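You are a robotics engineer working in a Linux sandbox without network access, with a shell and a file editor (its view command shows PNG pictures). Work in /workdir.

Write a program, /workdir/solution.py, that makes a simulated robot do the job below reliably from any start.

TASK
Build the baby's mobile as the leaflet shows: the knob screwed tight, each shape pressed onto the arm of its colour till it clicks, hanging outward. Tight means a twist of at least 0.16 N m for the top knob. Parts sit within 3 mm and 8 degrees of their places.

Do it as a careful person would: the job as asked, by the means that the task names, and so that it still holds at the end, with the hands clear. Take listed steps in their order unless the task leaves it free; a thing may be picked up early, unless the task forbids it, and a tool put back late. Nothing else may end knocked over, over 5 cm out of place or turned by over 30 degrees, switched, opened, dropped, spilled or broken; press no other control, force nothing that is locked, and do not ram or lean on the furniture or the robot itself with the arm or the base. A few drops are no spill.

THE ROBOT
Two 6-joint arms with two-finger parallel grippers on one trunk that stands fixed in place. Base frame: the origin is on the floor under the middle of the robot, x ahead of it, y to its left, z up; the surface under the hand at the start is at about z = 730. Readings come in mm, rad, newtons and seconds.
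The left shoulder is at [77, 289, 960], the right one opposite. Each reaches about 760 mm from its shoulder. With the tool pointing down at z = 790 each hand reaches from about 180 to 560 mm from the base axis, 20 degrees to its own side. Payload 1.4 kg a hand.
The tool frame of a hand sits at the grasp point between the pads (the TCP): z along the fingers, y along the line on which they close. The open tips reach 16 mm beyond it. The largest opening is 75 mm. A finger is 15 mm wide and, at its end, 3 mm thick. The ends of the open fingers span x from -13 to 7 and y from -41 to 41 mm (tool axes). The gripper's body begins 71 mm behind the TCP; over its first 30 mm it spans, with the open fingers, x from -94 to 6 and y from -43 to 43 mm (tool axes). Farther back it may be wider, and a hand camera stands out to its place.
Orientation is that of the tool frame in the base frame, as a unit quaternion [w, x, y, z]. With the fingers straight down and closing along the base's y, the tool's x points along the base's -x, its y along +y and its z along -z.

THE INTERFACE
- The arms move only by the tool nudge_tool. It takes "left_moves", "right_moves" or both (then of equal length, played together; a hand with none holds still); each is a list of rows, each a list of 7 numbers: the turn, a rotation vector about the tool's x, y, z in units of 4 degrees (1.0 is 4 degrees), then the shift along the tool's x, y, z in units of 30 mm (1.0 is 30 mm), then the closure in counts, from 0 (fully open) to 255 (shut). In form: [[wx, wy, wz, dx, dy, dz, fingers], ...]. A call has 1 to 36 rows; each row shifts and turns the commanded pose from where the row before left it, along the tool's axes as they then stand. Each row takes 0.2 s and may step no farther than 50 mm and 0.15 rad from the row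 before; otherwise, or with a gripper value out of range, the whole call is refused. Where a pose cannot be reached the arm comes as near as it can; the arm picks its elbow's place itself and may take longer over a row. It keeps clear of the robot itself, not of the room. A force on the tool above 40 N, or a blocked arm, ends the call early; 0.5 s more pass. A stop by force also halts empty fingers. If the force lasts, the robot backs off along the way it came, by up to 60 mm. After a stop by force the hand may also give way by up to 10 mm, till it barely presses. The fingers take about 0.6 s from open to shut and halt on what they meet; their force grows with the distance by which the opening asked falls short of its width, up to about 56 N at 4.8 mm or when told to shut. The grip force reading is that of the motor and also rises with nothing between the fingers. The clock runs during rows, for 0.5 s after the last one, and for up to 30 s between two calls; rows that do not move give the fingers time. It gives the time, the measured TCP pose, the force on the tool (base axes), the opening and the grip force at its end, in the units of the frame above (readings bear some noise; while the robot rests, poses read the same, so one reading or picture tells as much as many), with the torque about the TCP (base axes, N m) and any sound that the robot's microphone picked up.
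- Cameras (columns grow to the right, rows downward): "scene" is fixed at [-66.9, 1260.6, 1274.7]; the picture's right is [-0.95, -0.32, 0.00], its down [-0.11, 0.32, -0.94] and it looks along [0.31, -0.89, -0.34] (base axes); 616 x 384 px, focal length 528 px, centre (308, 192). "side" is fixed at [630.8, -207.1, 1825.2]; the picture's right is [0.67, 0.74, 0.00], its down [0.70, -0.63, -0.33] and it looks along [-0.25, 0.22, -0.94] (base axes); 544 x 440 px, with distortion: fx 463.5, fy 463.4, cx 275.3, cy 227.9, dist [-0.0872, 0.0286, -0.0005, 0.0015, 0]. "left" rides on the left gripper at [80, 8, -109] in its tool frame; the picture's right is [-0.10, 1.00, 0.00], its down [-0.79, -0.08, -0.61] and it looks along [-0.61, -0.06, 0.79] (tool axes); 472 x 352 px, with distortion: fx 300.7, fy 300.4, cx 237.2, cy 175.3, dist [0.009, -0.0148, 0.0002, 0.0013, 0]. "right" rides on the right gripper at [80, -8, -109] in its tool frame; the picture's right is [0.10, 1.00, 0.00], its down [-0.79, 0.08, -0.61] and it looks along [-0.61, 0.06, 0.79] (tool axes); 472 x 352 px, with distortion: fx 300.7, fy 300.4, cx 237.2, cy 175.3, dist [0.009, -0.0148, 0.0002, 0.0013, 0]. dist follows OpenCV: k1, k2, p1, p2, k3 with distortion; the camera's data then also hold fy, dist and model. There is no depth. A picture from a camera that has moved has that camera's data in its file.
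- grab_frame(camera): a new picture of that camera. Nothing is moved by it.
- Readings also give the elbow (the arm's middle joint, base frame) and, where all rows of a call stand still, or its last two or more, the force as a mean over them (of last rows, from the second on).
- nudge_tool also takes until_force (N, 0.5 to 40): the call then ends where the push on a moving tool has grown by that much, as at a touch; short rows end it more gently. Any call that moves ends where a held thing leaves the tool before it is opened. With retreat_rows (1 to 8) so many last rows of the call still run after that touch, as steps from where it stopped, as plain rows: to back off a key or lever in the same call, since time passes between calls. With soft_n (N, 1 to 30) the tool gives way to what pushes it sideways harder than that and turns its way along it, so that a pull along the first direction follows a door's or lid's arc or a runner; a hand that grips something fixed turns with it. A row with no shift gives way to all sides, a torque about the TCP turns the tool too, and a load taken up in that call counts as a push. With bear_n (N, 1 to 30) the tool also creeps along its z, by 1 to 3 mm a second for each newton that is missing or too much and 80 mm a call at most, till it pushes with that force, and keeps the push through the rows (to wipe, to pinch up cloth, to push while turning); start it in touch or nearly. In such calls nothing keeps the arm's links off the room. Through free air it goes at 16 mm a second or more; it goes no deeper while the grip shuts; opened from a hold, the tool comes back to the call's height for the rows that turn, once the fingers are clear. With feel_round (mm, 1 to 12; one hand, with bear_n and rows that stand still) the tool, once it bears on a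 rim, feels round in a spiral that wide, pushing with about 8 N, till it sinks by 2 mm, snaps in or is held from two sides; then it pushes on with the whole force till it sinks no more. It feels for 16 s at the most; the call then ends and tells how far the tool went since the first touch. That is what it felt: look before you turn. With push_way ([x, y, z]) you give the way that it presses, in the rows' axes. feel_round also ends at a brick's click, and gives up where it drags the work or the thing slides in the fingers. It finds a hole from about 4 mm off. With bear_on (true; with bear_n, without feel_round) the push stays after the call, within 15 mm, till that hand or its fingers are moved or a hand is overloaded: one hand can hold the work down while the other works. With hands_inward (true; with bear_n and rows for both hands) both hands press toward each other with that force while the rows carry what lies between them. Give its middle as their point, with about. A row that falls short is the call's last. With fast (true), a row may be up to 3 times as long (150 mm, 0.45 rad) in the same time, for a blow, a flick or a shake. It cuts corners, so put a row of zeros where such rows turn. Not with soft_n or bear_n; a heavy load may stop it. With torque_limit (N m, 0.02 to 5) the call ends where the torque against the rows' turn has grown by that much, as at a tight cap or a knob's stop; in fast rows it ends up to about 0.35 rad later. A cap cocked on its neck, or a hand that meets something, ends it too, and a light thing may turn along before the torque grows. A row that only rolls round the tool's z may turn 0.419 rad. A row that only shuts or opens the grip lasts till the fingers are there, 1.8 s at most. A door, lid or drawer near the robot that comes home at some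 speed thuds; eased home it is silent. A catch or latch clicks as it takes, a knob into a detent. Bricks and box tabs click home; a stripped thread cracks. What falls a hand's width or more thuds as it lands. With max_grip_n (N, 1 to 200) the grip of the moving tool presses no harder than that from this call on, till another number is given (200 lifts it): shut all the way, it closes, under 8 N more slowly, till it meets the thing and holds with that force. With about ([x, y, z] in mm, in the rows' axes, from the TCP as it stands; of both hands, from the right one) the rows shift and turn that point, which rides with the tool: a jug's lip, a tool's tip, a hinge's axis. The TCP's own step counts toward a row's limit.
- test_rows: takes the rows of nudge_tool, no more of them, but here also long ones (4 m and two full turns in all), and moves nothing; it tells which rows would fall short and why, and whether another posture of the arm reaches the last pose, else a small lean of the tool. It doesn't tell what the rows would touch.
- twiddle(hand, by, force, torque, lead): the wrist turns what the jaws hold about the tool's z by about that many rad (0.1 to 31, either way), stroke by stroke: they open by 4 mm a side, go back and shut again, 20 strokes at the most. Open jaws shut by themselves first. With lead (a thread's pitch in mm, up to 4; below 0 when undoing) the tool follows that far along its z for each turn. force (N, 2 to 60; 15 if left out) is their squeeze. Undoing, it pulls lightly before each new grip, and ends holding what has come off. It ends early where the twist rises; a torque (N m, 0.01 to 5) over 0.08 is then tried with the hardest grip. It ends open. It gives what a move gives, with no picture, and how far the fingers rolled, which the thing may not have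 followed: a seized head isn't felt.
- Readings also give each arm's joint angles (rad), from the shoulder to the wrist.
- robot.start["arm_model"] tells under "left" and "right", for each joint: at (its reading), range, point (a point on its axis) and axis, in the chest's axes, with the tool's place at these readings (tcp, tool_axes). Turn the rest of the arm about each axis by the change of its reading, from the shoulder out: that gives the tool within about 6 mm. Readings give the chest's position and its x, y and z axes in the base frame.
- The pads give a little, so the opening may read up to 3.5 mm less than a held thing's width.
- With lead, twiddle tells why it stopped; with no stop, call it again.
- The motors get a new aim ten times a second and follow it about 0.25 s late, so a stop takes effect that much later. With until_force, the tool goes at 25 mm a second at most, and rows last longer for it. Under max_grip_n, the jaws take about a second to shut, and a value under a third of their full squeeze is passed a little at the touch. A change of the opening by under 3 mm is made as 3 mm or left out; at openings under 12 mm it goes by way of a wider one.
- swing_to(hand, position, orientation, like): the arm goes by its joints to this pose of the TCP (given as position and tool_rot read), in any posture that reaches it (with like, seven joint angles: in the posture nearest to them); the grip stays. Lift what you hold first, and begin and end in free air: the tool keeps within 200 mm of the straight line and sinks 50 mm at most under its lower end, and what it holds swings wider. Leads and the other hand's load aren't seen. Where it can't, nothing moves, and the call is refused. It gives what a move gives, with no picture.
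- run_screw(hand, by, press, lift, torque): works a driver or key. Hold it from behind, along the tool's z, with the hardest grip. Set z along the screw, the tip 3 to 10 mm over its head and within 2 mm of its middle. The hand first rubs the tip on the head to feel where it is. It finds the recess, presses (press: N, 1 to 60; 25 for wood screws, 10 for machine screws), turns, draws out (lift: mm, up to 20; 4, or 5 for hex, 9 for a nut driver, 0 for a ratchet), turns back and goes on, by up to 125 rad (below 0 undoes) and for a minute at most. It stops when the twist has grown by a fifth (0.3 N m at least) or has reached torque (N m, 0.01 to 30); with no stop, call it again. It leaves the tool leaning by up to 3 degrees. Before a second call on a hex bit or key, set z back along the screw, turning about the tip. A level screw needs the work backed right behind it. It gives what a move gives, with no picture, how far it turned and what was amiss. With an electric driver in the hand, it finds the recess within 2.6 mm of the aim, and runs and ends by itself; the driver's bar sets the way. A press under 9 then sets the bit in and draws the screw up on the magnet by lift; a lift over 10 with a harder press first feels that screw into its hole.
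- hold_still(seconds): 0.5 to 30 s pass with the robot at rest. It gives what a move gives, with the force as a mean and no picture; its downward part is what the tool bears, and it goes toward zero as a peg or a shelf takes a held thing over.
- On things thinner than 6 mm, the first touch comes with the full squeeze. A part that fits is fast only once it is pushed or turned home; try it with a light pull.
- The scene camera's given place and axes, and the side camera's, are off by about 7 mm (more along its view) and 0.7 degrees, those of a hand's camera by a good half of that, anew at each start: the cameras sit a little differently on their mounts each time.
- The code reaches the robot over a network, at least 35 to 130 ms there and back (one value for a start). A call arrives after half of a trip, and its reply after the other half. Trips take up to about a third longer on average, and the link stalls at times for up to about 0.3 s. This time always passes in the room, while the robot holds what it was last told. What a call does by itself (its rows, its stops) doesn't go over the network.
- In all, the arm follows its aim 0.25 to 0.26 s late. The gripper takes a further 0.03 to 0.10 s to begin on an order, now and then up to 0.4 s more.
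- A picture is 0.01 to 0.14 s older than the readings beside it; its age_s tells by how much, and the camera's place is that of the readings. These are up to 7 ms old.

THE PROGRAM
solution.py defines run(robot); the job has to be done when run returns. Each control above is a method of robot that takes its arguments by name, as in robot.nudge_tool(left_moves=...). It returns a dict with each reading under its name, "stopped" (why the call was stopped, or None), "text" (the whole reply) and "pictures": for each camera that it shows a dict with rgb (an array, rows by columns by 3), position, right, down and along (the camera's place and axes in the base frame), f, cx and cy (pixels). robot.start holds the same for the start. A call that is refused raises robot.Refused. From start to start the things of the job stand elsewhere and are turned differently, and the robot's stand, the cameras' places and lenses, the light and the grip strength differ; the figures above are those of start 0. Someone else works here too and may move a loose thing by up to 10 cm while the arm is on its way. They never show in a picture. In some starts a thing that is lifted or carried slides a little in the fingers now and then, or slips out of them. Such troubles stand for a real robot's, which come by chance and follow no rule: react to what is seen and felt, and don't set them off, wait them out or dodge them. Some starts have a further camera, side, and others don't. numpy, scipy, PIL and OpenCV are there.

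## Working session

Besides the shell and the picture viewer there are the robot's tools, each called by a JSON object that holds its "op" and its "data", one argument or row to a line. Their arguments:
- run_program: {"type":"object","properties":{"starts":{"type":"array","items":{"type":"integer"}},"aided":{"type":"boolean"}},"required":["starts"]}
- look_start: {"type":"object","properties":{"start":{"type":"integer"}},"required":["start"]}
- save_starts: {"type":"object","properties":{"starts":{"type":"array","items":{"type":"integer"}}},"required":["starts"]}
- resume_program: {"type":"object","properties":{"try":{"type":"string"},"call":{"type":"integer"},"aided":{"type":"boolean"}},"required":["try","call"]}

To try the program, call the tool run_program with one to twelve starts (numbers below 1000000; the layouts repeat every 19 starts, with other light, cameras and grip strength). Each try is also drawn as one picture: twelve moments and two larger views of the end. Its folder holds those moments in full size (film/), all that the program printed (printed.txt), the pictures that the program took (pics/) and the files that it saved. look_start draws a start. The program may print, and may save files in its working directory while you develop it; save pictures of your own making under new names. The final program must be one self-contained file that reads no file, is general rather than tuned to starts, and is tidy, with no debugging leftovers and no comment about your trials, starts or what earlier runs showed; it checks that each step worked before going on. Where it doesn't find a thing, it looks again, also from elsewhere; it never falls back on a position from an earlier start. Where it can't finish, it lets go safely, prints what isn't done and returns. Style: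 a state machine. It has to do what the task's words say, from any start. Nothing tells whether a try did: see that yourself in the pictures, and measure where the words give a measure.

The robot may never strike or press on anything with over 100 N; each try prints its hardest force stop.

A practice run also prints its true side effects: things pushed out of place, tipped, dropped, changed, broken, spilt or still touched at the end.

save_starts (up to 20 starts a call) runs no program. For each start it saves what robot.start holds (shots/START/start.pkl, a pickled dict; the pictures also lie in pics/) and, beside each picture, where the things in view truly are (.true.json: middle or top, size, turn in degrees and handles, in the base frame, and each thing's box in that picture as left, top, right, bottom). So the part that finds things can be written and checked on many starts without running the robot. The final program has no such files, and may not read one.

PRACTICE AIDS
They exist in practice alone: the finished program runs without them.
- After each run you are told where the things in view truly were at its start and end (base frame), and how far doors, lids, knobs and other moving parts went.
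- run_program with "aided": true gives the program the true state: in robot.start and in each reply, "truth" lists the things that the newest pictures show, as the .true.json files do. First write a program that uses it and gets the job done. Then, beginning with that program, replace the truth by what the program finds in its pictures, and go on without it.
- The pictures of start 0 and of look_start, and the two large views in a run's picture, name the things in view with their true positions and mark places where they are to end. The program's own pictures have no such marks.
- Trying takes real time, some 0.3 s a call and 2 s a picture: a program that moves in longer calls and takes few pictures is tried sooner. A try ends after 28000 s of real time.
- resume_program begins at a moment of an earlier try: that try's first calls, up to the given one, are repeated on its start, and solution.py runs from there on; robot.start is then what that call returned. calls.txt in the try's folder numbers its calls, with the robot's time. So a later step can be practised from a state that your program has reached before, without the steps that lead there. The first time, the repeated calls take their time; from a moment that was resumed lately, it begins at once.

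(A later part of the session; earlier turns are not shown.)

```bash
cd /workdir && cut -c1-260 runs/014_start0/log.txt | sed -n '/== seat yellow/,/seated/p'; dev/r.sh dev/show.py 014 3 1.4 "154,156,159,160,164,165" None
```

```text
[151 209s] == seat yellow/blue arm real 83
[154 220s] look#154 left 0.3s board:0.97/2 yellow:0.95/1 disc:1.00/0 foot:0.93/1 knob:1.00/0 heart:0.97/0 star:0.98/0 cloud:0.95/0 fish:0.94/0 sun:0.97/0 moon:0.95/0
[154 220s] rel [ 0.31  0.62 58.4   0.19 -0.22  0.06] (array([-0.75,  0.66,  0.  ]), np.float64(0.34628830072815037))
[154 220s] vantage [ 0.31  0.15  2.18 -0.17  0.76  1.6 ]
[156 226s] look#156 right 0.2s board:0.96/9 yellow:0.88/3 disc:0.99/5 mast:0.95/2 foot:0.95/12
[156 226s] rel [ 0.    0.71 58.78  0.76 -0.23 -0.03] (array([-0.71, -0.7 ,  0.  ]), np.float64(0.17572523782761365))
[156 226s] == insert yellow/blue arm real 103
[159 229s] look#159 left 0.3s board:0.97/2 yellow:0.97/1 disc:0.90/1 foot:0.96/1 knob:1.00/1 heart:0.98/1 star:1.00/0 cloud:0.92/0 fish:0.95/0 sun:0.97/0 moon:0.93/1
[160 229s] look#160 right 0.2s board:0.98/0 disc:0.99/4 foot:0.93/5 mast:0.98/0 yellow:0.91/1
[160 229s] align [-0.31  0.   -0.08] [-1.98  1.74 35.85  1.98 -0.34  1.08] (array([0.67, 0.75, 0.  ]), np.float64(1.066147375474459))
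[164 232s] look#164 left 0.4s board:0.97/7 disc:0.95/26 foot:0.68/7 knob:0.92/3 heart:1.00/1 star:1.00/0 cloud:0.95/1 fish:0.94/0 sun:0.97/1 yellow:0.87/1 moon:0.88/1
[165 232s] look#165 right 0.3s board:1.00/0 disc:0.97/3 foot:0.91/2 mast:0.87/5 yellow:0.92/0
[165 232s] align [ 0.08 -0.09  0.22] [ 0.34  1.28 28.18 -0.38 -1.07  0.62] (array([0.66, 0.75, 0.  ]), np.float64(1.1087913632085635))
[168 235s] look#168 left 0.3s board:0.97/7 disc:0.96/4 knob:1.00/0 foot:0.80/3 heart:0.97/1 cloud:0.93/1 star:0.98/0 fish:0.98/0 sun:0.98/0 moon:0.91/0 yellow:0.94/18
[169 235s] look#169 right 0.2s board:1.00/0 disc:0.91/2 foot:0.92/0 mast:0.91/1 yellow:0.87/7
[169 235s] align [ 0.29 -0.04  0.41] [ 0.36 -0.85 29.51 -0.41  0.77 -1.4 ] (array([-0.76, -0.65,  0.  ]), np.float64(0.13093356416317137))
[174 239s] look#174 left 0.3s board:0.96/3 yellow:0.95/1 disc:0.96/2 foot:1.00/1 knob:1.00/1 heart:0.99/0 star:1.00/0 cloud:0.92/0 fish:0.94/0 sun:0.97/0 moon:0.94/0
[175 239s] look#175 right 0.2s board:1.00/0 yellow:0.89/1 foot:0.97/2 mast:0.94/1 disc:0.97/2
[175 239s] align [-0.8  -0.12  0.67] [ 0.64 -2.96 31.51  0.64  0.5  -0.28] (array([-1.,  0.,  0.]), np.float64(0.1275894277563308))
[176 242s] push [-0.91  0.16 29.08  0.25  0.48 -0.36] [ 2.3 -0.9  8.3]
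[177 242s] push [-0.98  0.23 28.88  0.25  0.48 -0.36] [0.2 0.6 8. ]
[182 246s] look#182 left 0.4s board:0.95/8 yellow:0.92/1 disc:1.00/10 foot:1.00/1 knob:0.95/0 heart:0.99/0 star:0.97/0 cloud:0.94/0 fish:0.95/0 sun:0.97/0 moon:0.91/0
[183 246s] look#183 right 0.2s board:1.00/0 disc:0.97/1 foot:0.95/0 yellow:0.90/2 mast:0.95/0
[183 246s] align [ 0.17  0.07 -0.11] [ 0.1  -1.5  31.76  0.14  0.02  0.41] (array([-0.81, -0.58,  0.  ]), np.float64(0.11511975721535024))
[186 249s] look#186 left 0.3s board:0.98/4 yellow:0.98/1 disc:1.00/2 foot:1.00/0 heart:1.00/0 cloud:0.98/1 fish:0.97/0 knob:0.97/0 star:0.95/0 moon:0.90/0 sun:0.97/0
[187 249s] look#187 right 0.2s board:1.00/0 disc:0.97/0 foot:0.96/0 yellow:0.92/0 mast:0.92/0
[187 249s] align [ 0.1   0.46 -0.25] [-0.05  0.13 31.61  0.04  0.06  0.32] (array([0.67, 0.74, 0.  ]), np.float64(0.10633278252768))
[188 251s] push [ 0.03  0.23 26.29  0.11 -0.16  0.2 ] [3.1 0.  2.1]
[189 252s] push [-0.44  0.61 22.13  0.06 -0.06  0.19] [ 3.1 -2.6  3.4]
[190 254s] push [-0.94  0.91 13.24  0.08  0.19  0.17] [ 3.2 -2.   7.2]
[191 255s] push [-1.62  0.71  5.71  0.07  0.54  0.26] [ 2.3 -1.8  7.8]
[192 256s] push [-2.43  1.19  1.74  0.19  0.84  0.2 ] [ 1.2 -0.7  5.3]
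[193 257s] push [-2.51  1.13  1.64  0.19  0.84  0.2 ] [-0.1  0.9  5.1]
[194 258s] push [-2.43  1.19  1.64  0.19  0.84  0.2 ] [-0.78  0.77  5.12]
[198 264s] look#198 left 0.4s board:0.98/1 disc:1.00/2 mast:0.77/5 foot:0.93/0 knob:1.00/0 heart:0.98/1 star:0.87/0 cloud:0.96/0 fish:0.93/0 sun:0.99/0 yellow:0.98/1 moon:0.92/1
[199 264s] look#199 right 0.2s board:1.00/0 disc:1.00/4 yellow:0.92/2 mast:0.95/1 foot:0.94/6
[199 264s] seated [-0.04 -0.14  0.36  0.59 -0.14  0.37]
```

View /workdir/v/a.png

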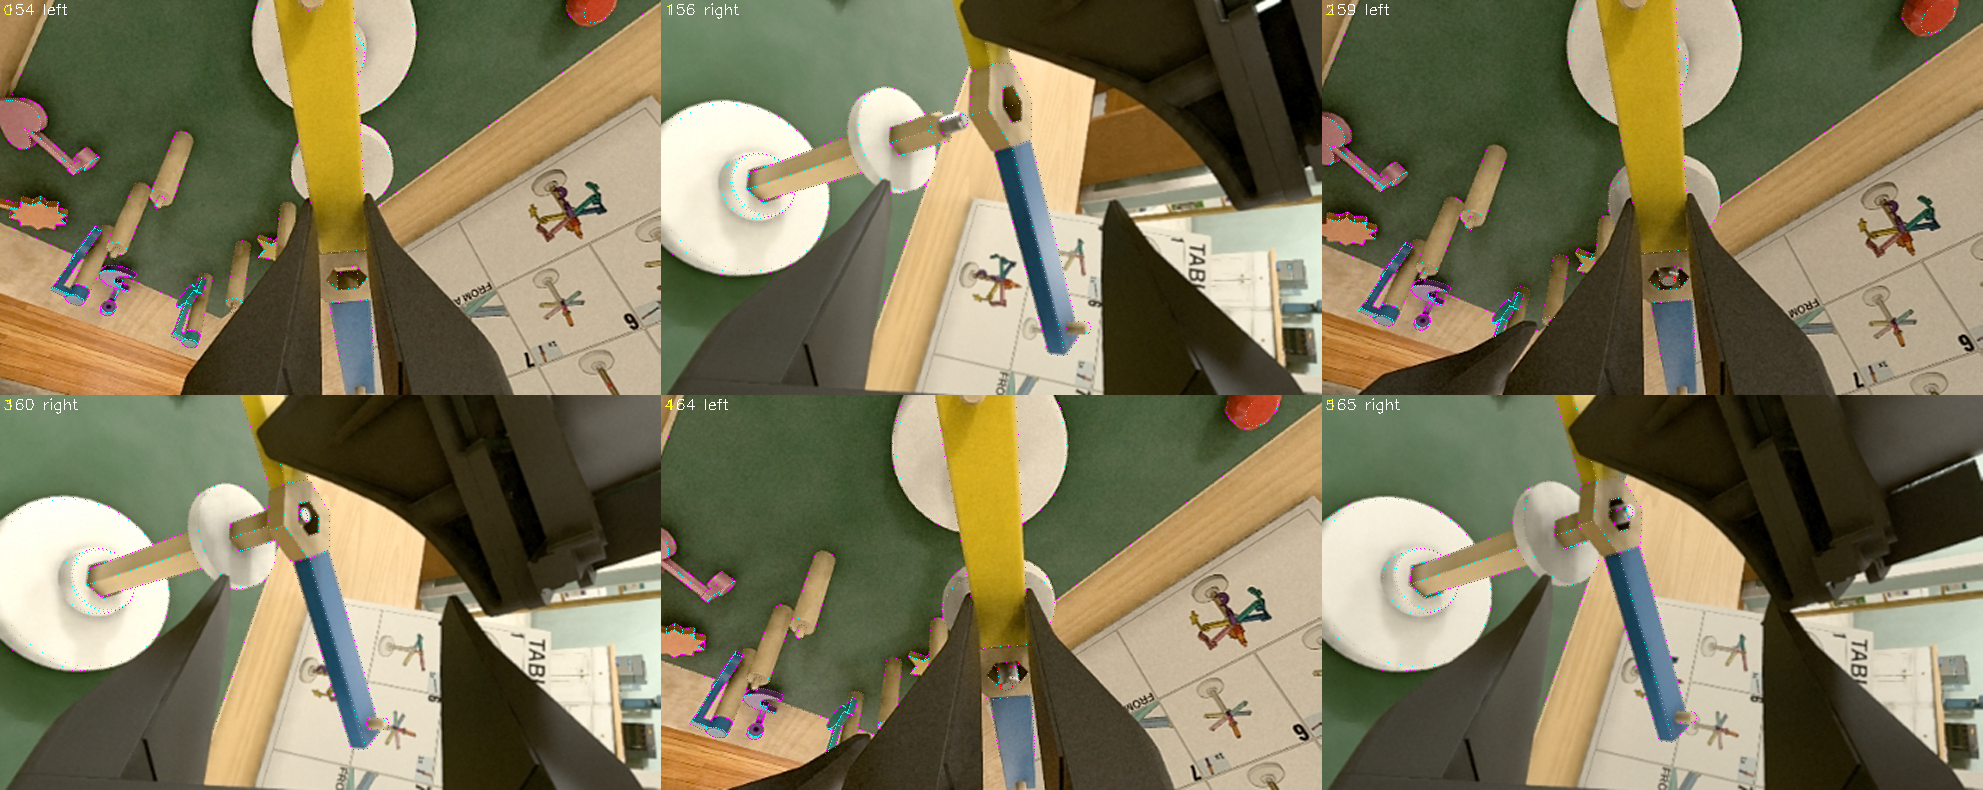

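```bash
cd /workdir && cat > dev/t2.py <<'E'
P=pics_of(sys.argv[1])
_r=Sight.recapture
def rc(self,n,l,c):
    print('   recapture',n,l,mstr(self.compare(n)));return _r(self,n,l,c)
Sight.recapture=rc
_un=Sight.unslip
def un(self,n,m):
    b=_un(self,n,m)
    if b is not m: print('   slip',n,between(m.pose,b.pose),mstr(m),mstr(b))
    return b
Sight.unslip=un
for k in P:
  if int(sys.argv[2])<=k<=int(sys.argv[3]):
    s=sight_of(P[k]);n=[n for n in PARTS if n.startswith(sys.argv[4])][0];w=s.world
    a=w.value[n].copy();r=w.relative(sys.argv[5],n);m=s.compare(n);s.study()
    print(k,s.side,mstr(m),'inhand',between(a,w.value[n])*[1,1,1,57,57,57],'rel',between(r,w.relative(sys.argv[5],n))*[1,1,1,57,57,57])
E
dev/r.sh dev/t2.py 014 150 190 yellow mast
```

```text
151 left s0.97 f0.77 c0.97 x0 L475 sh0.46 inhand [ 0.53  0.48  0.28  0.37 -0.33  0.25] rel [ 0.14  0.25 -0.52  0.12 -0.22  0.35]
154 left s0.95 f0.87 c0.89 x1 L475 sh0.46 inhand [-0.22  0.03 -0.18 -0.11  0.13 -0.04] rel [ 0.02  0.82 -1.08 -0.07  0.06 -0.13]
156 right s0.86 f0.73 c0.80 x8 L636 sh0.65 inhand [ 0.06  0.06  0.03  0.43 -0.1  -0.  ] rel [ 0.1   0.08  0.08  0.39 -0.2  -0.07]
159 left s0.97 f0.89 c0.96 x1 L466 sh0.45 inhand [ 0.01  0.01  0.01 -0.08  0.02 -0.03] rel [0.22 0.09 0.37 0.06 0.08 0.04]
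   recapture yellow/blue arm yellow/blue arm s0.25 f0.64 c0.76 x52 L611 sh0.66
160 right s0.24 f0.65 c0.76 x64 L610 sh0.66 inhand [-2.01  1.92  3.91  1.71 -0.61  1.2 ] rel [-1.99  1.92  3.93  1.7  -0.63  1.21]
   slip yellow/blue arm [ 4.87 -0.01 -0.12 -0.    0.   -0.  ] s0.81 f0.62 c0.96 x6 L477 sh0.45 s0.87 f0.86 c0.98 x1 L444 sh0.42
164 left s0.83 f0.62 c0.96 x6 L477 sh0.45 inhand [ 4.71 -1.89 -1.37 -0.39  0.87 -1.24] rel [ 4.27 -1.17 -1.2  -0.71  0.87 -0.97]
   recapture disc foot s0.31 f0.78 c1.00 x1 L189 sh0.69
   recapture yellow/blue arm yellow/blue arm s0.42 f0.67 c0.86 x48 L617 sh0.66
165 right s0.42 f0.68 c0.86 x47 L612 sh0.66 inhand [-2.92  0.55 -1.45  0.96 -1.46  1.23] rel [-4.07  2.49 -1.87  0.35 -1.76  1.51]
168 left s0.94 f0.88 c0.96 x19 L465 sh0.45 inhand [ 0.33 -0.45 -0.55 -0.47  1.   -1.16] rel [ 0.46 -1.01 -1.16 -0.31  0.93 -1.54]
169 right s0.89 f0.95 c0.84 x7 L614 sh0.66 inhand [-0.12  0.01 -0.13  0.03  0.01 -0.  ] rel [-0.34  0.01 -0.43  0.04 -0.02 -0.01]
   recapture disc foot s0.91 f0.37 c1.00 x44 L116 sh0.31
174 left s0.95 f0.89 c0.94 x1 L466 sh0.45 inhand [ 0.01  0.03 -0.03 -0.15  0.05 -0.04] rel [ 1.02 -2.32  0.48  0.6   0.55  1.11]
175 right s0.88 f0.93 c0.83 x1 L609 sh0.66 inhand [-0.02 -0.   -0.03 -0.    0.    0.  ] rel [ 0.11 -0.01  0.15  0.01 -0.03 -1.25]
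182 left s0.92 f0.91 c0.97 x1 L466 sh0.45 inhand [ 0.01  0.02  0.03 -0.07  0.03 -0.03] rel [ 0.04 -1.63  0.06  0.08  0.08  0.04]
183 right s0.92 f0.90 c0.85 x3 L607 sh0.66 inhand [-0.02 -0.02 -0.01 -0.07  0.02  0.  ] rel [-0.02 -0.03  0.09 -0.07  0.    0.31]
186 left s0.98 f0.89 c0.97 x1 L466 sh0.45 inhand [-0.    0.01  0.01 -0.07  0.02 -0.02] rel [ 0.12 -0.29 -0.14 -0.06  0.01  0.03]
187 right s0.92 f0.93 c0.85 x0 L611 sh0.66 inhand [-0.   -0.   -0.   -0.02  0.01  0.  ] rel [ 0.05 -0.    0.01 -0.02  0.02  0.03]
```

```bash
cd /workdir && cat > dev/t3.py <<'E'
C=pickle.load(open(rundir(sys.argv[1])+'/calls.pkl','rb'))
for n,name,kw,o in C:
    if int(sys.argv[2])<=n<=int(sys.argv[3]):
        print(n,name,{k:(len(v) if isinstance(v,list) else v) for k,v in kw.items()},o.get('clock'),o.get('left_position'),o.get('left_force'),o.get('right_position'),list(o) if n==159 else '')
E
dev/r.sh dev/t3.py 014 155 177; dev/r.sh dev/show.py 014 2 4 "159,160,164,165" "('yellow/blue arm',70,(0,0,0))" pre
```

```text
155 nudge_tool {'right_moves': 24} 225.5 [393.4, 42.9, 999.7] [5.3, -3.2, 1.6] [405.6, -33.3, 1010.1] 
156 grab_frame {'camera': 'right'} None None None None 
157 nudge_tool {'left_moves': 6} 227.6 [393.0, 43.8, 971.7] [3.2, -1.8, -0.6] [405.5, -33.2, 1010.0] 
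158 nudge_tool {'left_moves': 2} 228.6 [393.9, 43.0, 972.1] [-3.9, 2.5, -3.5] [405.5, -33.2, 1009.9] 
159 grab_frame {'camera': 'left'} None None None None ['stopped', 'text', 'taken', 'truth']
160 grab_frame {'camera': 'right'} None None None None 
161 nudge_tool {'left_moves': 2} 230.3 [392.8, 45.1, 968.9] [6.2, -3.8, 1.6] [405.4, -33.2, 1009.8] 
162 nudge_tool {'left_moves': 2} 231.2 [395.4, 45.2, 968.4] [-5.5, 5.0, -2.7] [405.4, -33.2, 1009.7] 
163 nudge_tool {'left_moves': 2} 232.2 [393.5, 45.7, 967.4] [4.6, -3.6, 2.2] [405.3, -33.2, 1009.7] 
164 grab_frame {'camera': 'left'} None None None None 
165 grab_frame {'camera': 'right'} None None None None 
166 nudge_tool {'left_moves': 2} 233.9 [393.6, 47.2, 969.2] [3.5, -3.0, 0.5] [405.3, -33.1, 1009.6] 
167 nudge_tool {'left_moves': 2} 234.9 [394.4, 46.9, 969.8] [0.2, -0.8, -2.8] [405.2, -33.1, 1009.6] 
168 grab_frame {'camera': 'left'} None None None None 
169 grab_frame {'camera': 'right'} None None None None 
170 nudge_tool {'left_moves': 2} 236.5 [395.0, 44.1, 973.3] [1.3, 0.4, 0.8] [405.1, -32.8, 1009.5] 
171 nudge_tool {'left_moves': 2} 237.5 [393.5, 46.4, 973.0] [-4.5, 3.0, -1.7] [405.1, -32.8, 1009.5] 
172 nudge_tool {'left_moves': 2} 238.5 [391.7, 46.2, 971.4] [-2.9, 1.8, -0.3] [405.1, -32.8, 1009.4] 
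173 nudge_tool {'left_moves': 2} 239.4 [394.5, 45.4, 971.5] [-6.0, 3.8, -3.3] [405.0, -32.8, 1009.4] 
174 grab_frame {'camera': 'left'} None None None None 
175 grab_frame {'camera': 'right'} None None None None 
176 nudge_tool {'left_moves': 4} 241.5 [393.5, 41.9, 969.1] [2.3, -0.9, 8.3] [405.0, -32.8, 1009.4] 
177 nudge_tool {'left_moves': 2} 242.4 [393.5, 41.8, 968.9] [0.2, 0.6, 8.0] [405.0, -32.8, 1009.3] 
```

View /workdir/v/a.png

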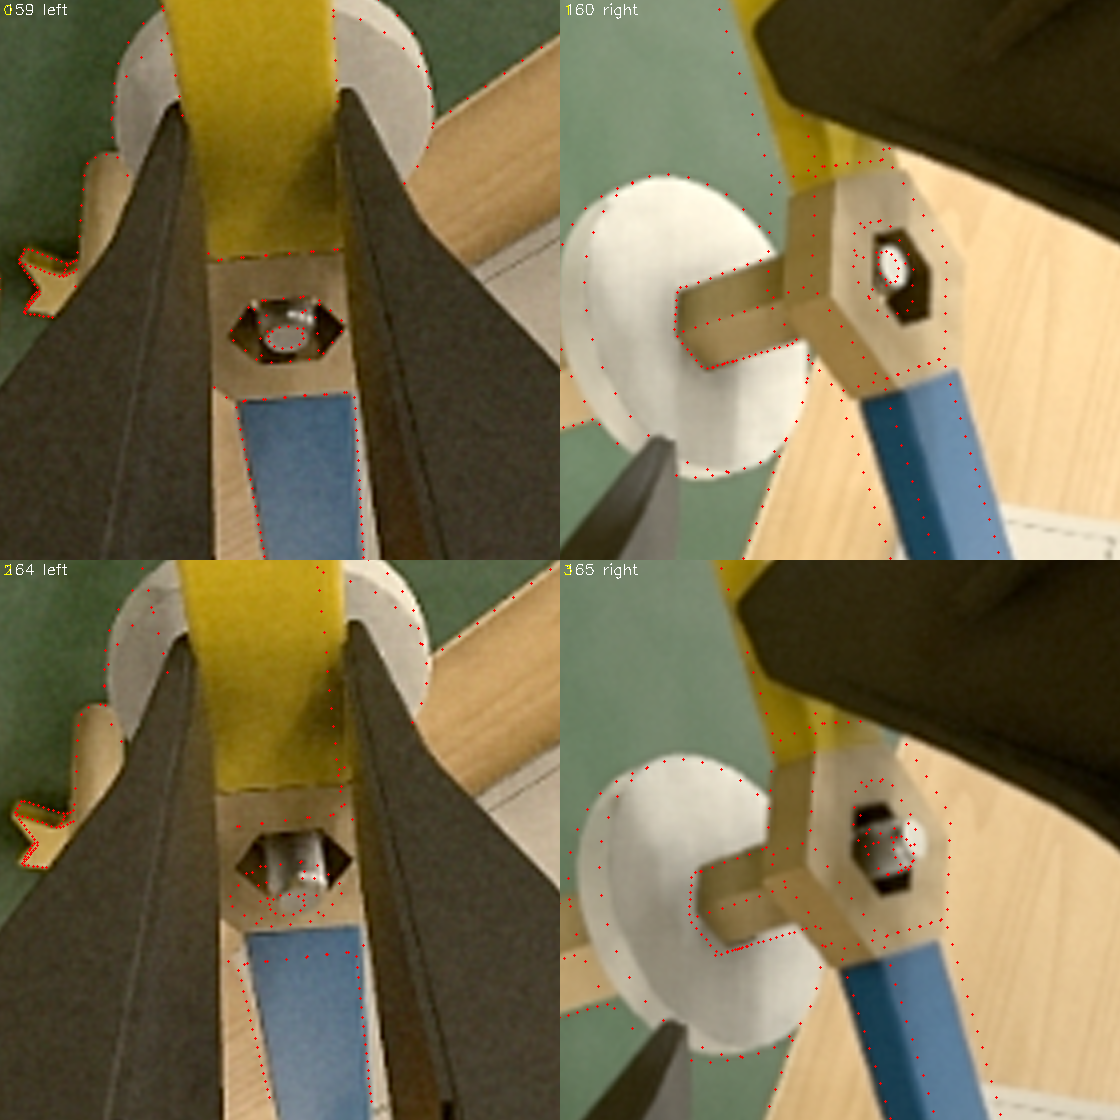

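```bash
cd /workdir && dev/r.sh dev/show.py 014 2 3.2 "156,160,169,175" "(200,10,400,200)" pre
```

```text
(no output)
```

View /workdir/v/a.png

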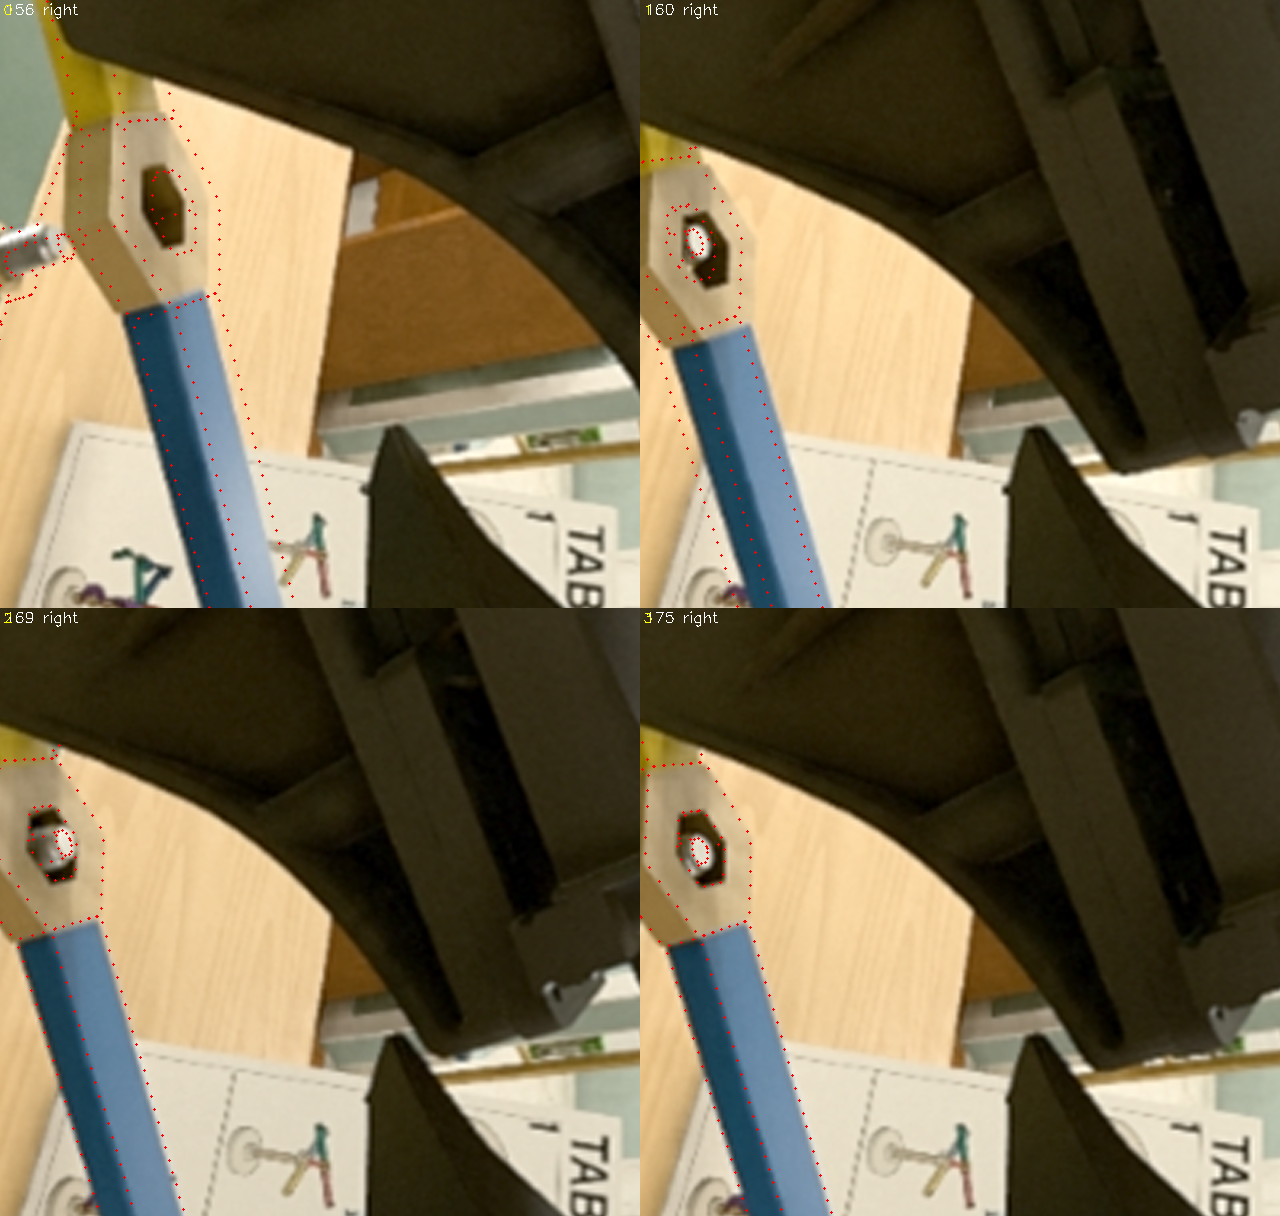

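```bash
cd /workdir && cat > dev/t4.py <<'E'
P=pics_of(sys.argv[1])
for k,e in P.items():
    w=loads(e[2]);side=e[1];T=tool_pose(side,w.joints[side])@camera_mount(side);sh=e[3]
    print(k,side,(np.array(sh['position'])-T[:3,3]).round(2),sh.get('age_s'),[x for x in sh if x not in('position','right','down','along','f','cx','cy','fy','dist','model')] if k==159 else '')
E
dev/r.sh dev/t4.py 014 | tail -22
```

```text
138 left [ 0.45  0.33 -0.16] 0.025 
139 right [-0.29 -0.78 -0.15] 0.038 
142 left [ 0.33 -0.54 -0.18] 0.031 
144 left [ 0.28 -0.56 -0.22] 0.052 
148 left [ 0.18 -0.   -0.2 ] 0.039 
151 left [ 0.46 -0.19  0.17] 0.055 
154 left [ 0.44  0.17 -0.09] 0.034 
156 right [-0.54 -0.11 -0.23] 0.056 
159 left [ 0.5   0.14 -0.08] 0.033 ['age_s']
160 right [-0.7  -0.21 -0.46] 0.033 
164 left [ 0.28 -0.3  -0.18] 0.049 
165 right [-0.6  -0.21 -0.36] 0.026 
168 left [ 0.52 -0.37  0.14] 0.049 
169 right [-0.6  -0.21 -0.36] 0.025 
174 left [ 0.14 -0.26 -0.22] 0.051 
175 right [-0.4  -0.51 -0.26] 0.038 
182 left [ 0.4  -0.04 -0.18] 0.037 
183 right [-0.57 -0.35 -0.17] 0.034 
186 left [ 0.25  0.18 -0.08] 0.024 
187 right [-0.57 -0.35 -0.17] 0.034 
198 left [0.63 0.22 0.31] 0.039 
199 right [-0.66 -0.37 -0.35] 0.036 
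```

```bash
cd /workdir && cat > dev/t5.py <<'E'
P=pics_of(sys.argv[1]);n='yellow/blue arm'
for k in (154,156,159,160,164,165,168,169,174,175,182,183,186,187):
    s=sight_of(P[k]);w=s.world;before=w.relative('mast',n)
    if s.side=='left':
        w.loosen(('left','slack'),spread(4,4,1,1))
        for m in ('board','foot','knob','heart','cloud','fish','star','sun','moon'): s.follow(m)
        print(k,'left  tool in room',w.pose('left')[:3,3],'read',tool_pose('left',w.joints['left'])[:3,3],'arm',w.pose(n)[:3,3],'mast top',carried(w.pose('mast'),196*UP))
    else:
        for m in ('board','foot','mast','disc'): s.follow(m)
        b=w.pose(n)[:3,3].copy();w.loosen(('left','slack'),spread(3,3,0.2,0.2));s.follow(n)
        print(k,'right arm before',b,'after',w.pose(n)[:3,3],'mast top',carried(w.pose('mast'),196*UP),mstr(s.matches.get(n)))
E
dev/r.sh dev/t5.py 014
```

```text
154 left  tool in room [397.97  50.97 996.07] read [393.1  43.1 999.5] arm [424.67  28.33 977.32] mast top [425.55  28.56 946.87]
156 right arm before [424.97  27.98 977.53] after [425.24  28.08 976.61] mast top [425.63  28.37 946.71] s0.88 f0.73 c0.80 x1 L626 sh0.65
159 left  tool in room [398.92  51.19 969.29] read [393.9  43.  972.1] arm [425.85  28.31 950.77] mast top [425.55  28.41 946.69]
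160 right arm before [425.64  28.45 950.62] after [427.3   27.24 953.2 ] mast top [425.57  28.36 946.67] s0.94 f0.82 c0.81 x2 L599 sh0.65
164 left  tool in room [399.12  54.4  964.26] read [393.5  45.7 967.4] arm [426.35  28.8  949.72] mast top [425.56  28.34 946.68]
165 right arm before [423.08  32.2  948.68] after [426.28  31.33 945.79] mast top [426.23  31.08 946.66] s0.91 f0.94 c0.85 x4 L608 sh0.66
168 left  tool in room [398.72  54.12 966.63] read [394.4  46.9 969.8] arm [425.44  30.29 949.78] mast top [425.69  30.23 946.94]
169 right arm before [425.84  31.38 949.31] after [426.15  30.88 948.95] mast top [425.81  30.25 947.42] s0.92 f0.93 c0.84 x0 L618 sh0.66
174 left  tool in room [399.33  52.94 969.05] read [394.5  45.4 971.5] arm [426.44  30.18 951.08] mast top [425.78  30.18 947.52]
175 right arm before [426.61  30.43 950.99] after [426.3   29.93 951.2 ] mast top [425.22  27.72 947.36] s0.88 f0.90 c0.83 x0 L610 sh0.66
182 left  tool in room [398.91  51.37 969.34] read [392.6  42.2 971.9] arm [426.13  28.98 950.98] mast top [425.17  27.69 947.4 ]
183 right arm before [426.    28.87 951.07] after [425.77  28.27 951.75] mast top [425.15  27.68 947.42] s0.92 f0.90 c0.83 x1 L609 sh0.66
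186 left  tool in room [397.88  50.   969.25] read [391.6  40.6 971.9] arm [425.1   27.59 950.91] mast top [425.15  27.66 947.4 ]
187 right arm before [425.14  27.48 951.  ] after [424.54  26.85 951.68] mast top [425.16  27.66 947.42] s0.91 f0.87 c0.85 x1 L613 sh0.66
```

```bash
cd /workdir && cat > dev/t6.py <<'E'
for r in sys.argv[1:]:
  C=[c for c in pickle.load(open(rundir(r)+'/calls.pkl','rb')) if c[1]=='nudge_tool']
  for a,b in zip(C,C[1:]):
    for s in SIDES:
        mv=lambda c:s+'_moves' in c[2] and np.abs(np.array(c[2][s+'_moves'])[:,:6]).max()>0
        if mv(a) and not mv(b): print(r,a[0],s,len(a[2][s+'_moves']),(np.array(b[3][s+'_position'])-a[3][s+'_position']).round(1),np.array(b[3][s+'_joint angles'])-a[3][s+'_joint angles'] if 0 else '',end=' | ')
  print()
E
dev/r.sh dev/t6.py 011 012 013 014; cat dev/e4.py | head -30
```

```text
011 1 left 10 [-0.3  0.   0.1]  | 011 2 right 9 [0.1 0.  0.1]  | 011 21 left 13 [-0.1  0.1 -0.1]  | 011 32 right 12 [-1.1 -1.3 -0.1]  | 011 42 right 2 [-0.1 -0.1 -0.3]  | 011 50 right 5 [2.8 3.7 0.9]  | 011 52 right 5 [-0.1  0.   0.3]  | 011 55 right 23 [-0.3  0.1 -0.1]  | 011 64 left 2 [0.  0.1 0.1]  | 011 69 left 27 [ 0.  -0.1  0. ]  | 011 84 left 5 [0.  0.4 0.5]  | 
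012 69 left 25 [-0.1 -0.4 -0.5]  | 012 72 right 28 [0.  0.1 0. ]  | 012 76 left 2 [-0.1  0.1 -0.1]  | 012 78 right 9 [0.1 0.  0.1]  | 012 100 left 4 [ 0.1 -0.2  0.1]  | 

014 112 left 2 [ 1.2 -0.8  0.3]  | 014 115 left 6 [0.1 0.1 1.1]  | 014 117 right 24 [-0.3 -0.1  0. ]  | 014 118 left 22 [ 0.2  0.1 -0.3]  | 014 120 right 19 [-0.1  0.1  0.1]  | 014 135 left 3 [1.2 2.4 0. ]  | 014 137 left 5 [-2.1  1.5  1.2]  | 014 147 left 2 [-0.1  0.  -0.2]  | 014 150 left 6 [0.1 0.1 0.5]  | 014 152 right 19 [ 0.  -0.2  0.3]  | 014 153 left 26 [ 0.3 -0.2  0.2]  | 014 155 right 24 [-0.1  0.1 -0.1]  | 014 193 left 2 [-0.1  0.   0. ]  | 014 195 left 3 [0.3 1.  1.4]  | 
def run(robot):
    L=Arm(robot,'left'); R=Arm(robot,'right'); L.v=R.v=False
    def tag(t): LOG[-1][4]['tag']=t
    R.goj([200,-480,1000],DOWN)
    L.goj([350,80,950],Rz(-30)@DOWN)
    q=ik('left',L.p,L.R)
    for k in range(6):
        L.send([fk('left',q+np.array([0,0,1.5e-3,0,0,0])*k)]); tag('s3')
        for j in range(3): L.send([],still=1); tag('s3')
    q=ik('left',L.p,L.R)
    for k in range(10):
        L.send([fk('left',q+np.array([0,0,0,0,0,1e-3])*k)]); tag('s6')
    L.goj([400,0,850],Rz(-30)@DOWN); L.go(L.p,g=255,still=4)
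    L.go([400,-10,775]); tag('press')
    for z in list(range(770,700,-5))+list(range(710,775,10)):
        o=L.go([400,-10,z],still=2); tag('press')
    for f in (3,6,10):
        o=L.go([400,-10,730],until_force=f,step=3); tag('uf'); L.p,L.R=L.pose()
        L.go([400,-10,780]); tag('uf')
    L.go([400,-10,760])
    for f in (3,8,15):
        o=L.send([],still=15,bear_n=f); tag('bear'); print(o['text'].split('chest axes')[0][-200:]); 
        o=L.send([],still=2); tag('bear')
    L.go(L.p+[0,0,40]);tag('bear')
    dump()
```

```bash
cd /workdir && cat > dev/x1.py <<'E'
def experiment(j):
    h=j.hands['left'];r=np.random.default_rng(0);base=h.command@shift(z=-10);h.glide(base)
    for k in range(26):
        q0=h.joints.copy();c0=arm_joints('left',h.command)
        h.glide(frame(r.normal(0,1.5,3))@base,rest=1 if k<16 else 4)
        out=[(arm_joints('left',h.command)-c0)[:4]*1000,(h.joints-q0)[:4]*1000];p=h.pose[:3,3]
        d=[]
        for i in range(4):
            j.cell.take(DEV.hold_still(seconds=0.5));d.append(round(float(norm(h.pose[:3,3]-p)),1))
        log(k,*[o.round(1) for o in out],(h.joints-q0)[:4].round(4)*1000,d)
E
./mk.py -r 014 199 dev/x1.py
```

```text
resume runs/014_start0 199
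```

{"op": "resume_program", "data": {
  "try": "runs/014_start0",
  "call": 199,
  "aided": true
}}

```text
start 0: the program ran to its end; ended at 406 s after 131 calls; force stops 0; side effects: none; picture: runs/015_start0/film.png
truly, at the start (base frame, mm): weighted foot middle [526.0, -32.0, 760.0], turned 119.0 degrees; mobile mast middle [321.0, 73.0, 749.0], turned 115.0 degrees; hub disc middle [568.0, 287.0, 743.0], turned 164.0 degrees; yellow and blue arm middle [479.0, 359.0, 748.0], turned -92.0 degrees; pink and teal arm middle [354.0, 442.0, 748.0], turned 92.0 degrees; orange and purple arm middle [414.0, 360.0, 748.0], turned 88.0 degrees; top knob middle [543.0, 172.0, 751.0], turned -19.0 degrees; yellow hanging star middle [555.0, -188.0, 745.0], turned -141.0 degrees; blue hanging cloud middle [370.0, -313.0, 799.0], turned -2.0 degrees; pink hanging heart middle [280.0, -216.0, 744.0], turned 178.0 degrees; teal hanging fish middle [500.0, -318.0, 800.0], turned -2.0 degrees; orange hanging sun middle [285.0, -321.0, 745.0], turned -6.0 degrees; purple hanging moon middle [419.0, -409.0, 752.0], turned -92.0 degrees; green project board middle [421.0, 70.0, 782.0], turned -92.0 degrees
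truly, at the end (base frame, mm): weighted foot middle [421.0, 23.0, 760.0], turned 138.0 degrees; mobile mast middle [420.0, 24.0, 856.0], turned 18.0 degrees; hub disc middle [420.0, 24.0, 915.0], turned 138.0 degrees; yellow and blue arm middle [420.0, 24.0, 928.0], turned 138.0 degrees; pink and teal arm middle [354.0, 442.0, 748.0], turned 92.0 degrees; orange and purple arm middle [414.0, 360.0, 748.0], turned 88.0 degrees; top knob middle [543.0, 172.0, 751.0], turned -19.0 degrees; yellow hanging star middle [555.0, -188.0, 745.0], turned -141.0 degrees; blue hanging cloud middle [370.0, -313.0, 799.0], turned -2.0 degrees; pink hanging heart middle [280.0, -216.0, 744.0], turned 178.0 degrees; teal hanging fish middle [500.0, -318.0, 800.0], turned -2.0 degrees; orange hanging sun middle [285.0, -321.0, 745.0], turned -6.0 degrees; purple hanging moon middle [419.0, -409.0, 752.0], turned -92.0 degrees; green project board middle [421.0, 70.0, 782.0], turned -92.0 degrees; baby mobile leaflet middle [761.0, -35.0, 863.0], turned -92.0 degrees
calls 330 clock 406 real 104 cpu 1
```

```bash
cd /workdir && cut -c1-200 runs/015*/log.txt | grep -v hold_still
```

```text
[205 270s] 0 [ 0.1  2.6 -7.9  5.3] [-0.2 -1.1 -7.1  6.4] [ 0.1 -2.4 -6.2  4.9] [0.1, 0.2, 0.2, 0.3]
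[210 275s] 1 [ 1.2  1.3 -0.3 -1. ] [0. 0. 0. 0.] [ 0.2  0.6 -1.7  1.1] [0.1, 0.1, 0.1, 0.2]
[215 280s] 2 [-6.8 -1.8  9.4 -7.7] [-4.4 -1.1 10.7 -1.4] [-4.5 -2.  12.5 -2.2] [0.2, 0.2, 0.2, 0.2]
[220 285s] 3 [10.2 -6.5  5.5  1.2] [ 7.9 -0.6 -0.9  5.2] [ 8.2 -0.5 -1.4  5.7] [0.1, 0.1, 0.2, 0.2]
[225 290s] 4 [  1.3 -10.4  23.8 -13.4] [  2.3 -12.9  30.  -10.5] [  2.4 -14.1  31.3 -12.6] [0.3, 0.3, 0.3, 0.2]
[230 296s] 5 [ -2.7  12.5 -25.   12.4] [ -3.4   4.5 -22.3   2.3] [ -3.3   3.3 -20.2  -0.4] [0.1, 0.1, 0.1, 0.2]
[235 301s] 6 [-7.  -0.4 -0.5  0.8] [ -5.8   5.6 -13.    5.5] [ -6.1   5.8 -13.7   6.1] [0.1, 0.1, 0.2, 0.2]
[240 306s] 7 [  2.7  14.9 -26.2  11.3] [  2.   12.1 -18.8   6.8] [  1.9  12.6 -20.    7.5] [0.0, 0.0, 0.1, 0.1]
[245 311s] 8 [ -1.1  -8.5  20.  -11.5] [ 0.1 -3.6 16.6 -2.9] [ 0.6 -1.1 12.7  1.1] [0.0, 0.1, 0.1, 0.1]
[250 316s] 9 [ 5.6 -6.6  4.3  2.4] [ 3.9 -6.3  8.9 -0.5] [ 4.3 -7.2  9.9 -0.9] [0.0, 0.1, 0.1, 0.2]
[255 321s] 10 [-0.5 -2.4  6.  -3.6] [-0.1 -2.3  4.4 -3.8] [ 0.6 -2.1  3.7 -2.7] [0.1, 0.1, 0.1, 0.2]
[260 327s] 11 [ -4.7   8.2 -15.8   7.5] [-3.8  1.5 -9.   1.1] [ -3.9   2.9 -11.9   2.7] [0.1, 0.2, 0.2, 0.3]
[265 332s] 12 [ 3.6 -4.7  4.7  0.1] [2.4 0.1 3.4 0.4] [ 2.5 -0.2  3.4  0.6] [0.0, 0.1, 0.1, 0.1]
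[270 337s] 13 [ -1.6  20.1 -35.8  15.7] [ -0.7   9.5 -26.4   4.2] [ -0.8   9.5 -27.    4.6] [0.1, 0.1, 0.1, 0.1]
[275 342s] 14 [ -5.4 -13.3  28.5 -15.3] [-4.9 -1.3 20.   1.1] [-5.3 -1.8 20.4  1.2] [0.1, 0.1, 0.1, 0.2]
[280 347s] 15 [  1.8 -10.1   5.3   4.8] [ 1.4 -8.7  5.1  1.2] [  1.6 -12.    9.8  -2.4] [0.0, 0.1, 0.2, 0.2]
[285 353s] 16 [-4.3 10.5 -6.5 -4.1] [-3.6  3.9 -4.9  1. ] [-3.5  2.8 -3.4 -1.2] [0.0, 0.1, 0.2, 0.2]
[290 359s] 17 [ 10.4 -11.2  15.6  -4.2] [7.  0.9 4.  2.8] [ 7.1 -0.2  5.8  2.2] [0.1, 0.1, 0.1, 0.2]
[295 365s] 18 [-0.9 -2.8  5.7 -2.9] [ 0.   0.1 -0.6  0.5] [ 0.   0.2 -1.2  0.9] [0.0, 0.0, 0.1, 0.1]
[300 371s] 19 [ -0.   17.5 -20.5   3. ] [ 0.3  3.5 -7.6 -1.6] [ 0.5  2.2 -5.6 -4.2] [0.0, 0.1, 0.1, 0.2]
[305 377s] 20 [  2.5  -2.4 -11.   13.4] [  2.7   1.5 -14.    1.8] [  2.2   1.8 -15.    1.8] [0.1, 0.2, 0.2, 0.2]
[310 383s] 21 [ -4.1 -11.3  29.8 -18.6] [-1.9 -2.3 23.7 -1.7] [-1.9 -2.9 24.2 -1.6] [0.1, 0.1, 0.2, 0.2]
[315 388s] 22 [ -7.4   9.4 -20.   10.5] [ -7.   -1.2 -12.1  -4. ] [ -7.6   1.3 -15.4  -1.2] [0.1, 0.2, 0.2, 0.2]
[320 394s] 23 [ 12.1 -16.5  25.3  -8.5] [10.  -7.3 21.   1.6] [10.3 -8.1 22.3  1.2] [0.1, 0.1, 0.1, 0.2]
[325 400s] 24 [ -5.3  24.7 -45.4  20.5] [ -3.7  18.  -47.5   8.4] [ -3.7  17.8 -46.9   7.9] [0.0, 0.0, 0.1, 0.1]
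[330 406s] 25 [  5.3 -15.6  29.7 -14. ] [ 3.2 -6.2 25.6 -0.8] [ 3.2 -6.8 26.1 -0.7] [0.1, 0.1, 0.2, 0.2]
[330 406s] foot [0 0 1]; mast [ 0 -1  0]; disc [ 0 -1  0]; knob [ 1 -1  1]; yellow/blue arm [ 0 -1  1]; pink/teal arm [2 1 1]; orange/purple arm [2 1 1]; cloud [-2 -1  0]; fish [-2  0  0]; moon [-3  0
```

```bash
cd /workdir && python3 - <<'E'
s=open('src/e_vis.py').read()
old=s[s.index("    def recapture(self, name, loose, cov):"):s.index("    def realign(self):")]
new='''    def recapture(self, name, key, cov):
        """Seeks a thing near its place, supposing that an entry of the world's state has shifted as cov says."""
        slope = self.world.relative_slope(self.camera, name)[:, self.world.slot[key]]
        match = self.compare(name, slope @ cov @ slope.T)
        if not convincing(match, 0.7) or match.surprise > 16:
            return False
        self.world.loosen(key, cov)
        self.take(name, match)
        return True

    def suspects(self, name):
        """What may have shifted if a thing isn't quite at its place, and how far; the mildest first."""
        world = self.world
        root = world.root(name)
        holder, up = world.parent[root], world.pose(root)[2, :3]
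        if holder in SIDES:
            arm = [((holder, "slack"), spread(2, 2, 0.3, 0.3))] if holder != self.side else []
            return arm + [(root, spread(1.5, 1.5, 2.5, 2.5)), (root, spread(5, 5, 12, 12))]
        if root == name and not world.children(name):
            return [(name, spread(8, 3, 8, 15, up))]
        wobble = [("mast", WOBBLE)] if name != root and root == "foot" else []
        own = [(name, spread(1.5, 3, 3, 6))] if name != root else []
        return wobble + [(root, spread(2, 0.3, 0.4, 2, up))] + own + [(root, spread(8, 0.5, 0.7, 12, up))]

'''
s=s.replace(old,new)
old=s[s.index("            root = world.root(name)\n            up = world.pose(root)[2, :3]\n            if world.parent[root] in SIDES:"):s.index("    def study(self")]
new='''            if not (loose and self.find(name)) and not any(self.recapture(name, *each) for each in self.suspects(name)):
                self.missed[name] = match

'''
s=s.replace(old,new)
s=s.replace("SWELL = 0.3  # pixels\n","SWELL = 0.3  # pixels\nWOBBLE = spread(0.2, 0.1, 0.7, 1.0)  # of the mast in its socket\n")
open('src/e_vis.py','w').write(s)
s=open('src/i_job.py').read()
s=s.replace("""            hand.look()
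            weak, doubt = self.weakest()""","""            self.world.loosen(self.part, spread(0.15, 0.15, 0.15, 0.15))
            if self.part != "mast":
                self.world.loosen("mast", 0.2 * WOBBLE)
            hand.look()
            weak, doubt = self.weakest()""")
open('src/i_job.py','w').write(s)
E
echo "EXP_AT=lambda j:j.part=='knob' and j.state=='seat'" > dev/x1.py; ./mk.py -r 011 32 dev/x1.py
```

```text
resume runs/011_start0 32
```

{"op": "resume_program", "data": {
  "try": "runs/011_start0",
  "call": 32,
  "aided": true
}}

```text
start 0: the program ran to its end; ended at 169 s after 84 calls; force stops 0; side effects: wm disc is still touched; picture: runs/016_start0/film.png
truly, at the start (base frame, mm): weighted foot middle [526.0, -32.0, 760.0], turned 119.0 degrees; mobile mast middle [321.0, 73.0, 749.0], turned 115.0 degrees; hub disc middle [568.0, 287.0, 743.0], turned 164.0 degrees; yellow and blue arm middle [479.0, 359.0, 748.0], turned -92.0 degrees; pink and teal arm middle [354.0, 442.0, 748.0], turned 92.0 degrees; orange and purple arm middle [414.0, 360.0, 748.0], turned 88.0 degrees; top knob middle [543.0, 172.0, 751.0], turned -19.0 degrees; yellow hanging star middle [555.0, -188.0, 745.0], turned -141.0 degrees; blue hanging cloud middle [370.0, -313.0, 799.0], turned -2.0 degrees; pink hanging heart middle [280.0, -216.0, 744.0], turned 178.0 degrees; teal hanging fish middle [500.0, -318.0, 800.0], turned -2.0 degrees; orange hanging sun middle [285.0, -321.0, 745.0], turned -6.0 degrees; purple hanging moon middle [419.0, -409.0, 752.0], turned -92.0 degrees; green project board middle [421.0, 70.0, 782.0], turned -92.0 degrees
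truly, at the end (base frame, mm): weighted foot middle [422.0, 22.0, 760.0], turned 139.0 degrees; mobile mast middle [422.0, 22.0, 856.0], turned 19.0 degrees; hub disc middle [423.0, 23.0, 954.0], turned 140.0 degrees; yellow and blue arm middle [479.0, 359.0, 748.0], turned -92.0 degrees; pink and teal arm middle [354.0, 442.0, 748.0], turned 92.0 degrees; orange and purple arm middle [414.0, 360.0, 748.0], turned 88.0 degrees; top knob middle [543.0, 172.0, 751.0], turned -19.0 degrees; yellow hanging star middle [555.0, -188.0, 745.0], turned -141.0 degrees; blue hanging cloud middle [370.0, -313.0, 799.0], turned -2.0 degrees; pink hanging heart middle [280.0, -216.0, 744.0], turned 178.0 degrees; teal hanging fish middle [500.0, -318.0, 800.0], turned -2.0 degrees; orange hanging sun middle [285.0, -321.0, 745.0], turned -6.0 degrees; purple hanging moon middle [419.0, -409.0, 752.0], turned -92.0 degrees; green project board middle [421.0, 70.0, 782.0], turned -92.0 degrees; baby mobile leaflet middle [761.0, -35.0, 863.0], turned -92.0 degrees
[116 169s] Traceback (most recent call last):
  File "solution.py", line 1839, in run
    job.step();cks[DEV.n]=dumps(job)
    ~~~~~~~~^^
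  File "solution.py", line 1556, in step
    self.state = getattr(self, self.state)()
                 ~~~~~~~~~~~~~~~~~~~~~~~~~^^
  File "solution.py", line 1749, in insert
    self.align(entry + 3.5)
    ~~~~~~~~~~^^^^^^^^^^^^^
  File "solution.py", line 1717, in align
    error = hand.settle(self.tool_over_seat(height), self.world.value[self.part][:3, 3], 0.6, 0.7, 4)
  File "solution.py", line 1439, in settle
    raise Setback(f"out of the {self.side} hand's reach")
<run_path>.Setback: out of the left hand's reach

calls 116 clock 169 real 149 cpu 9
```

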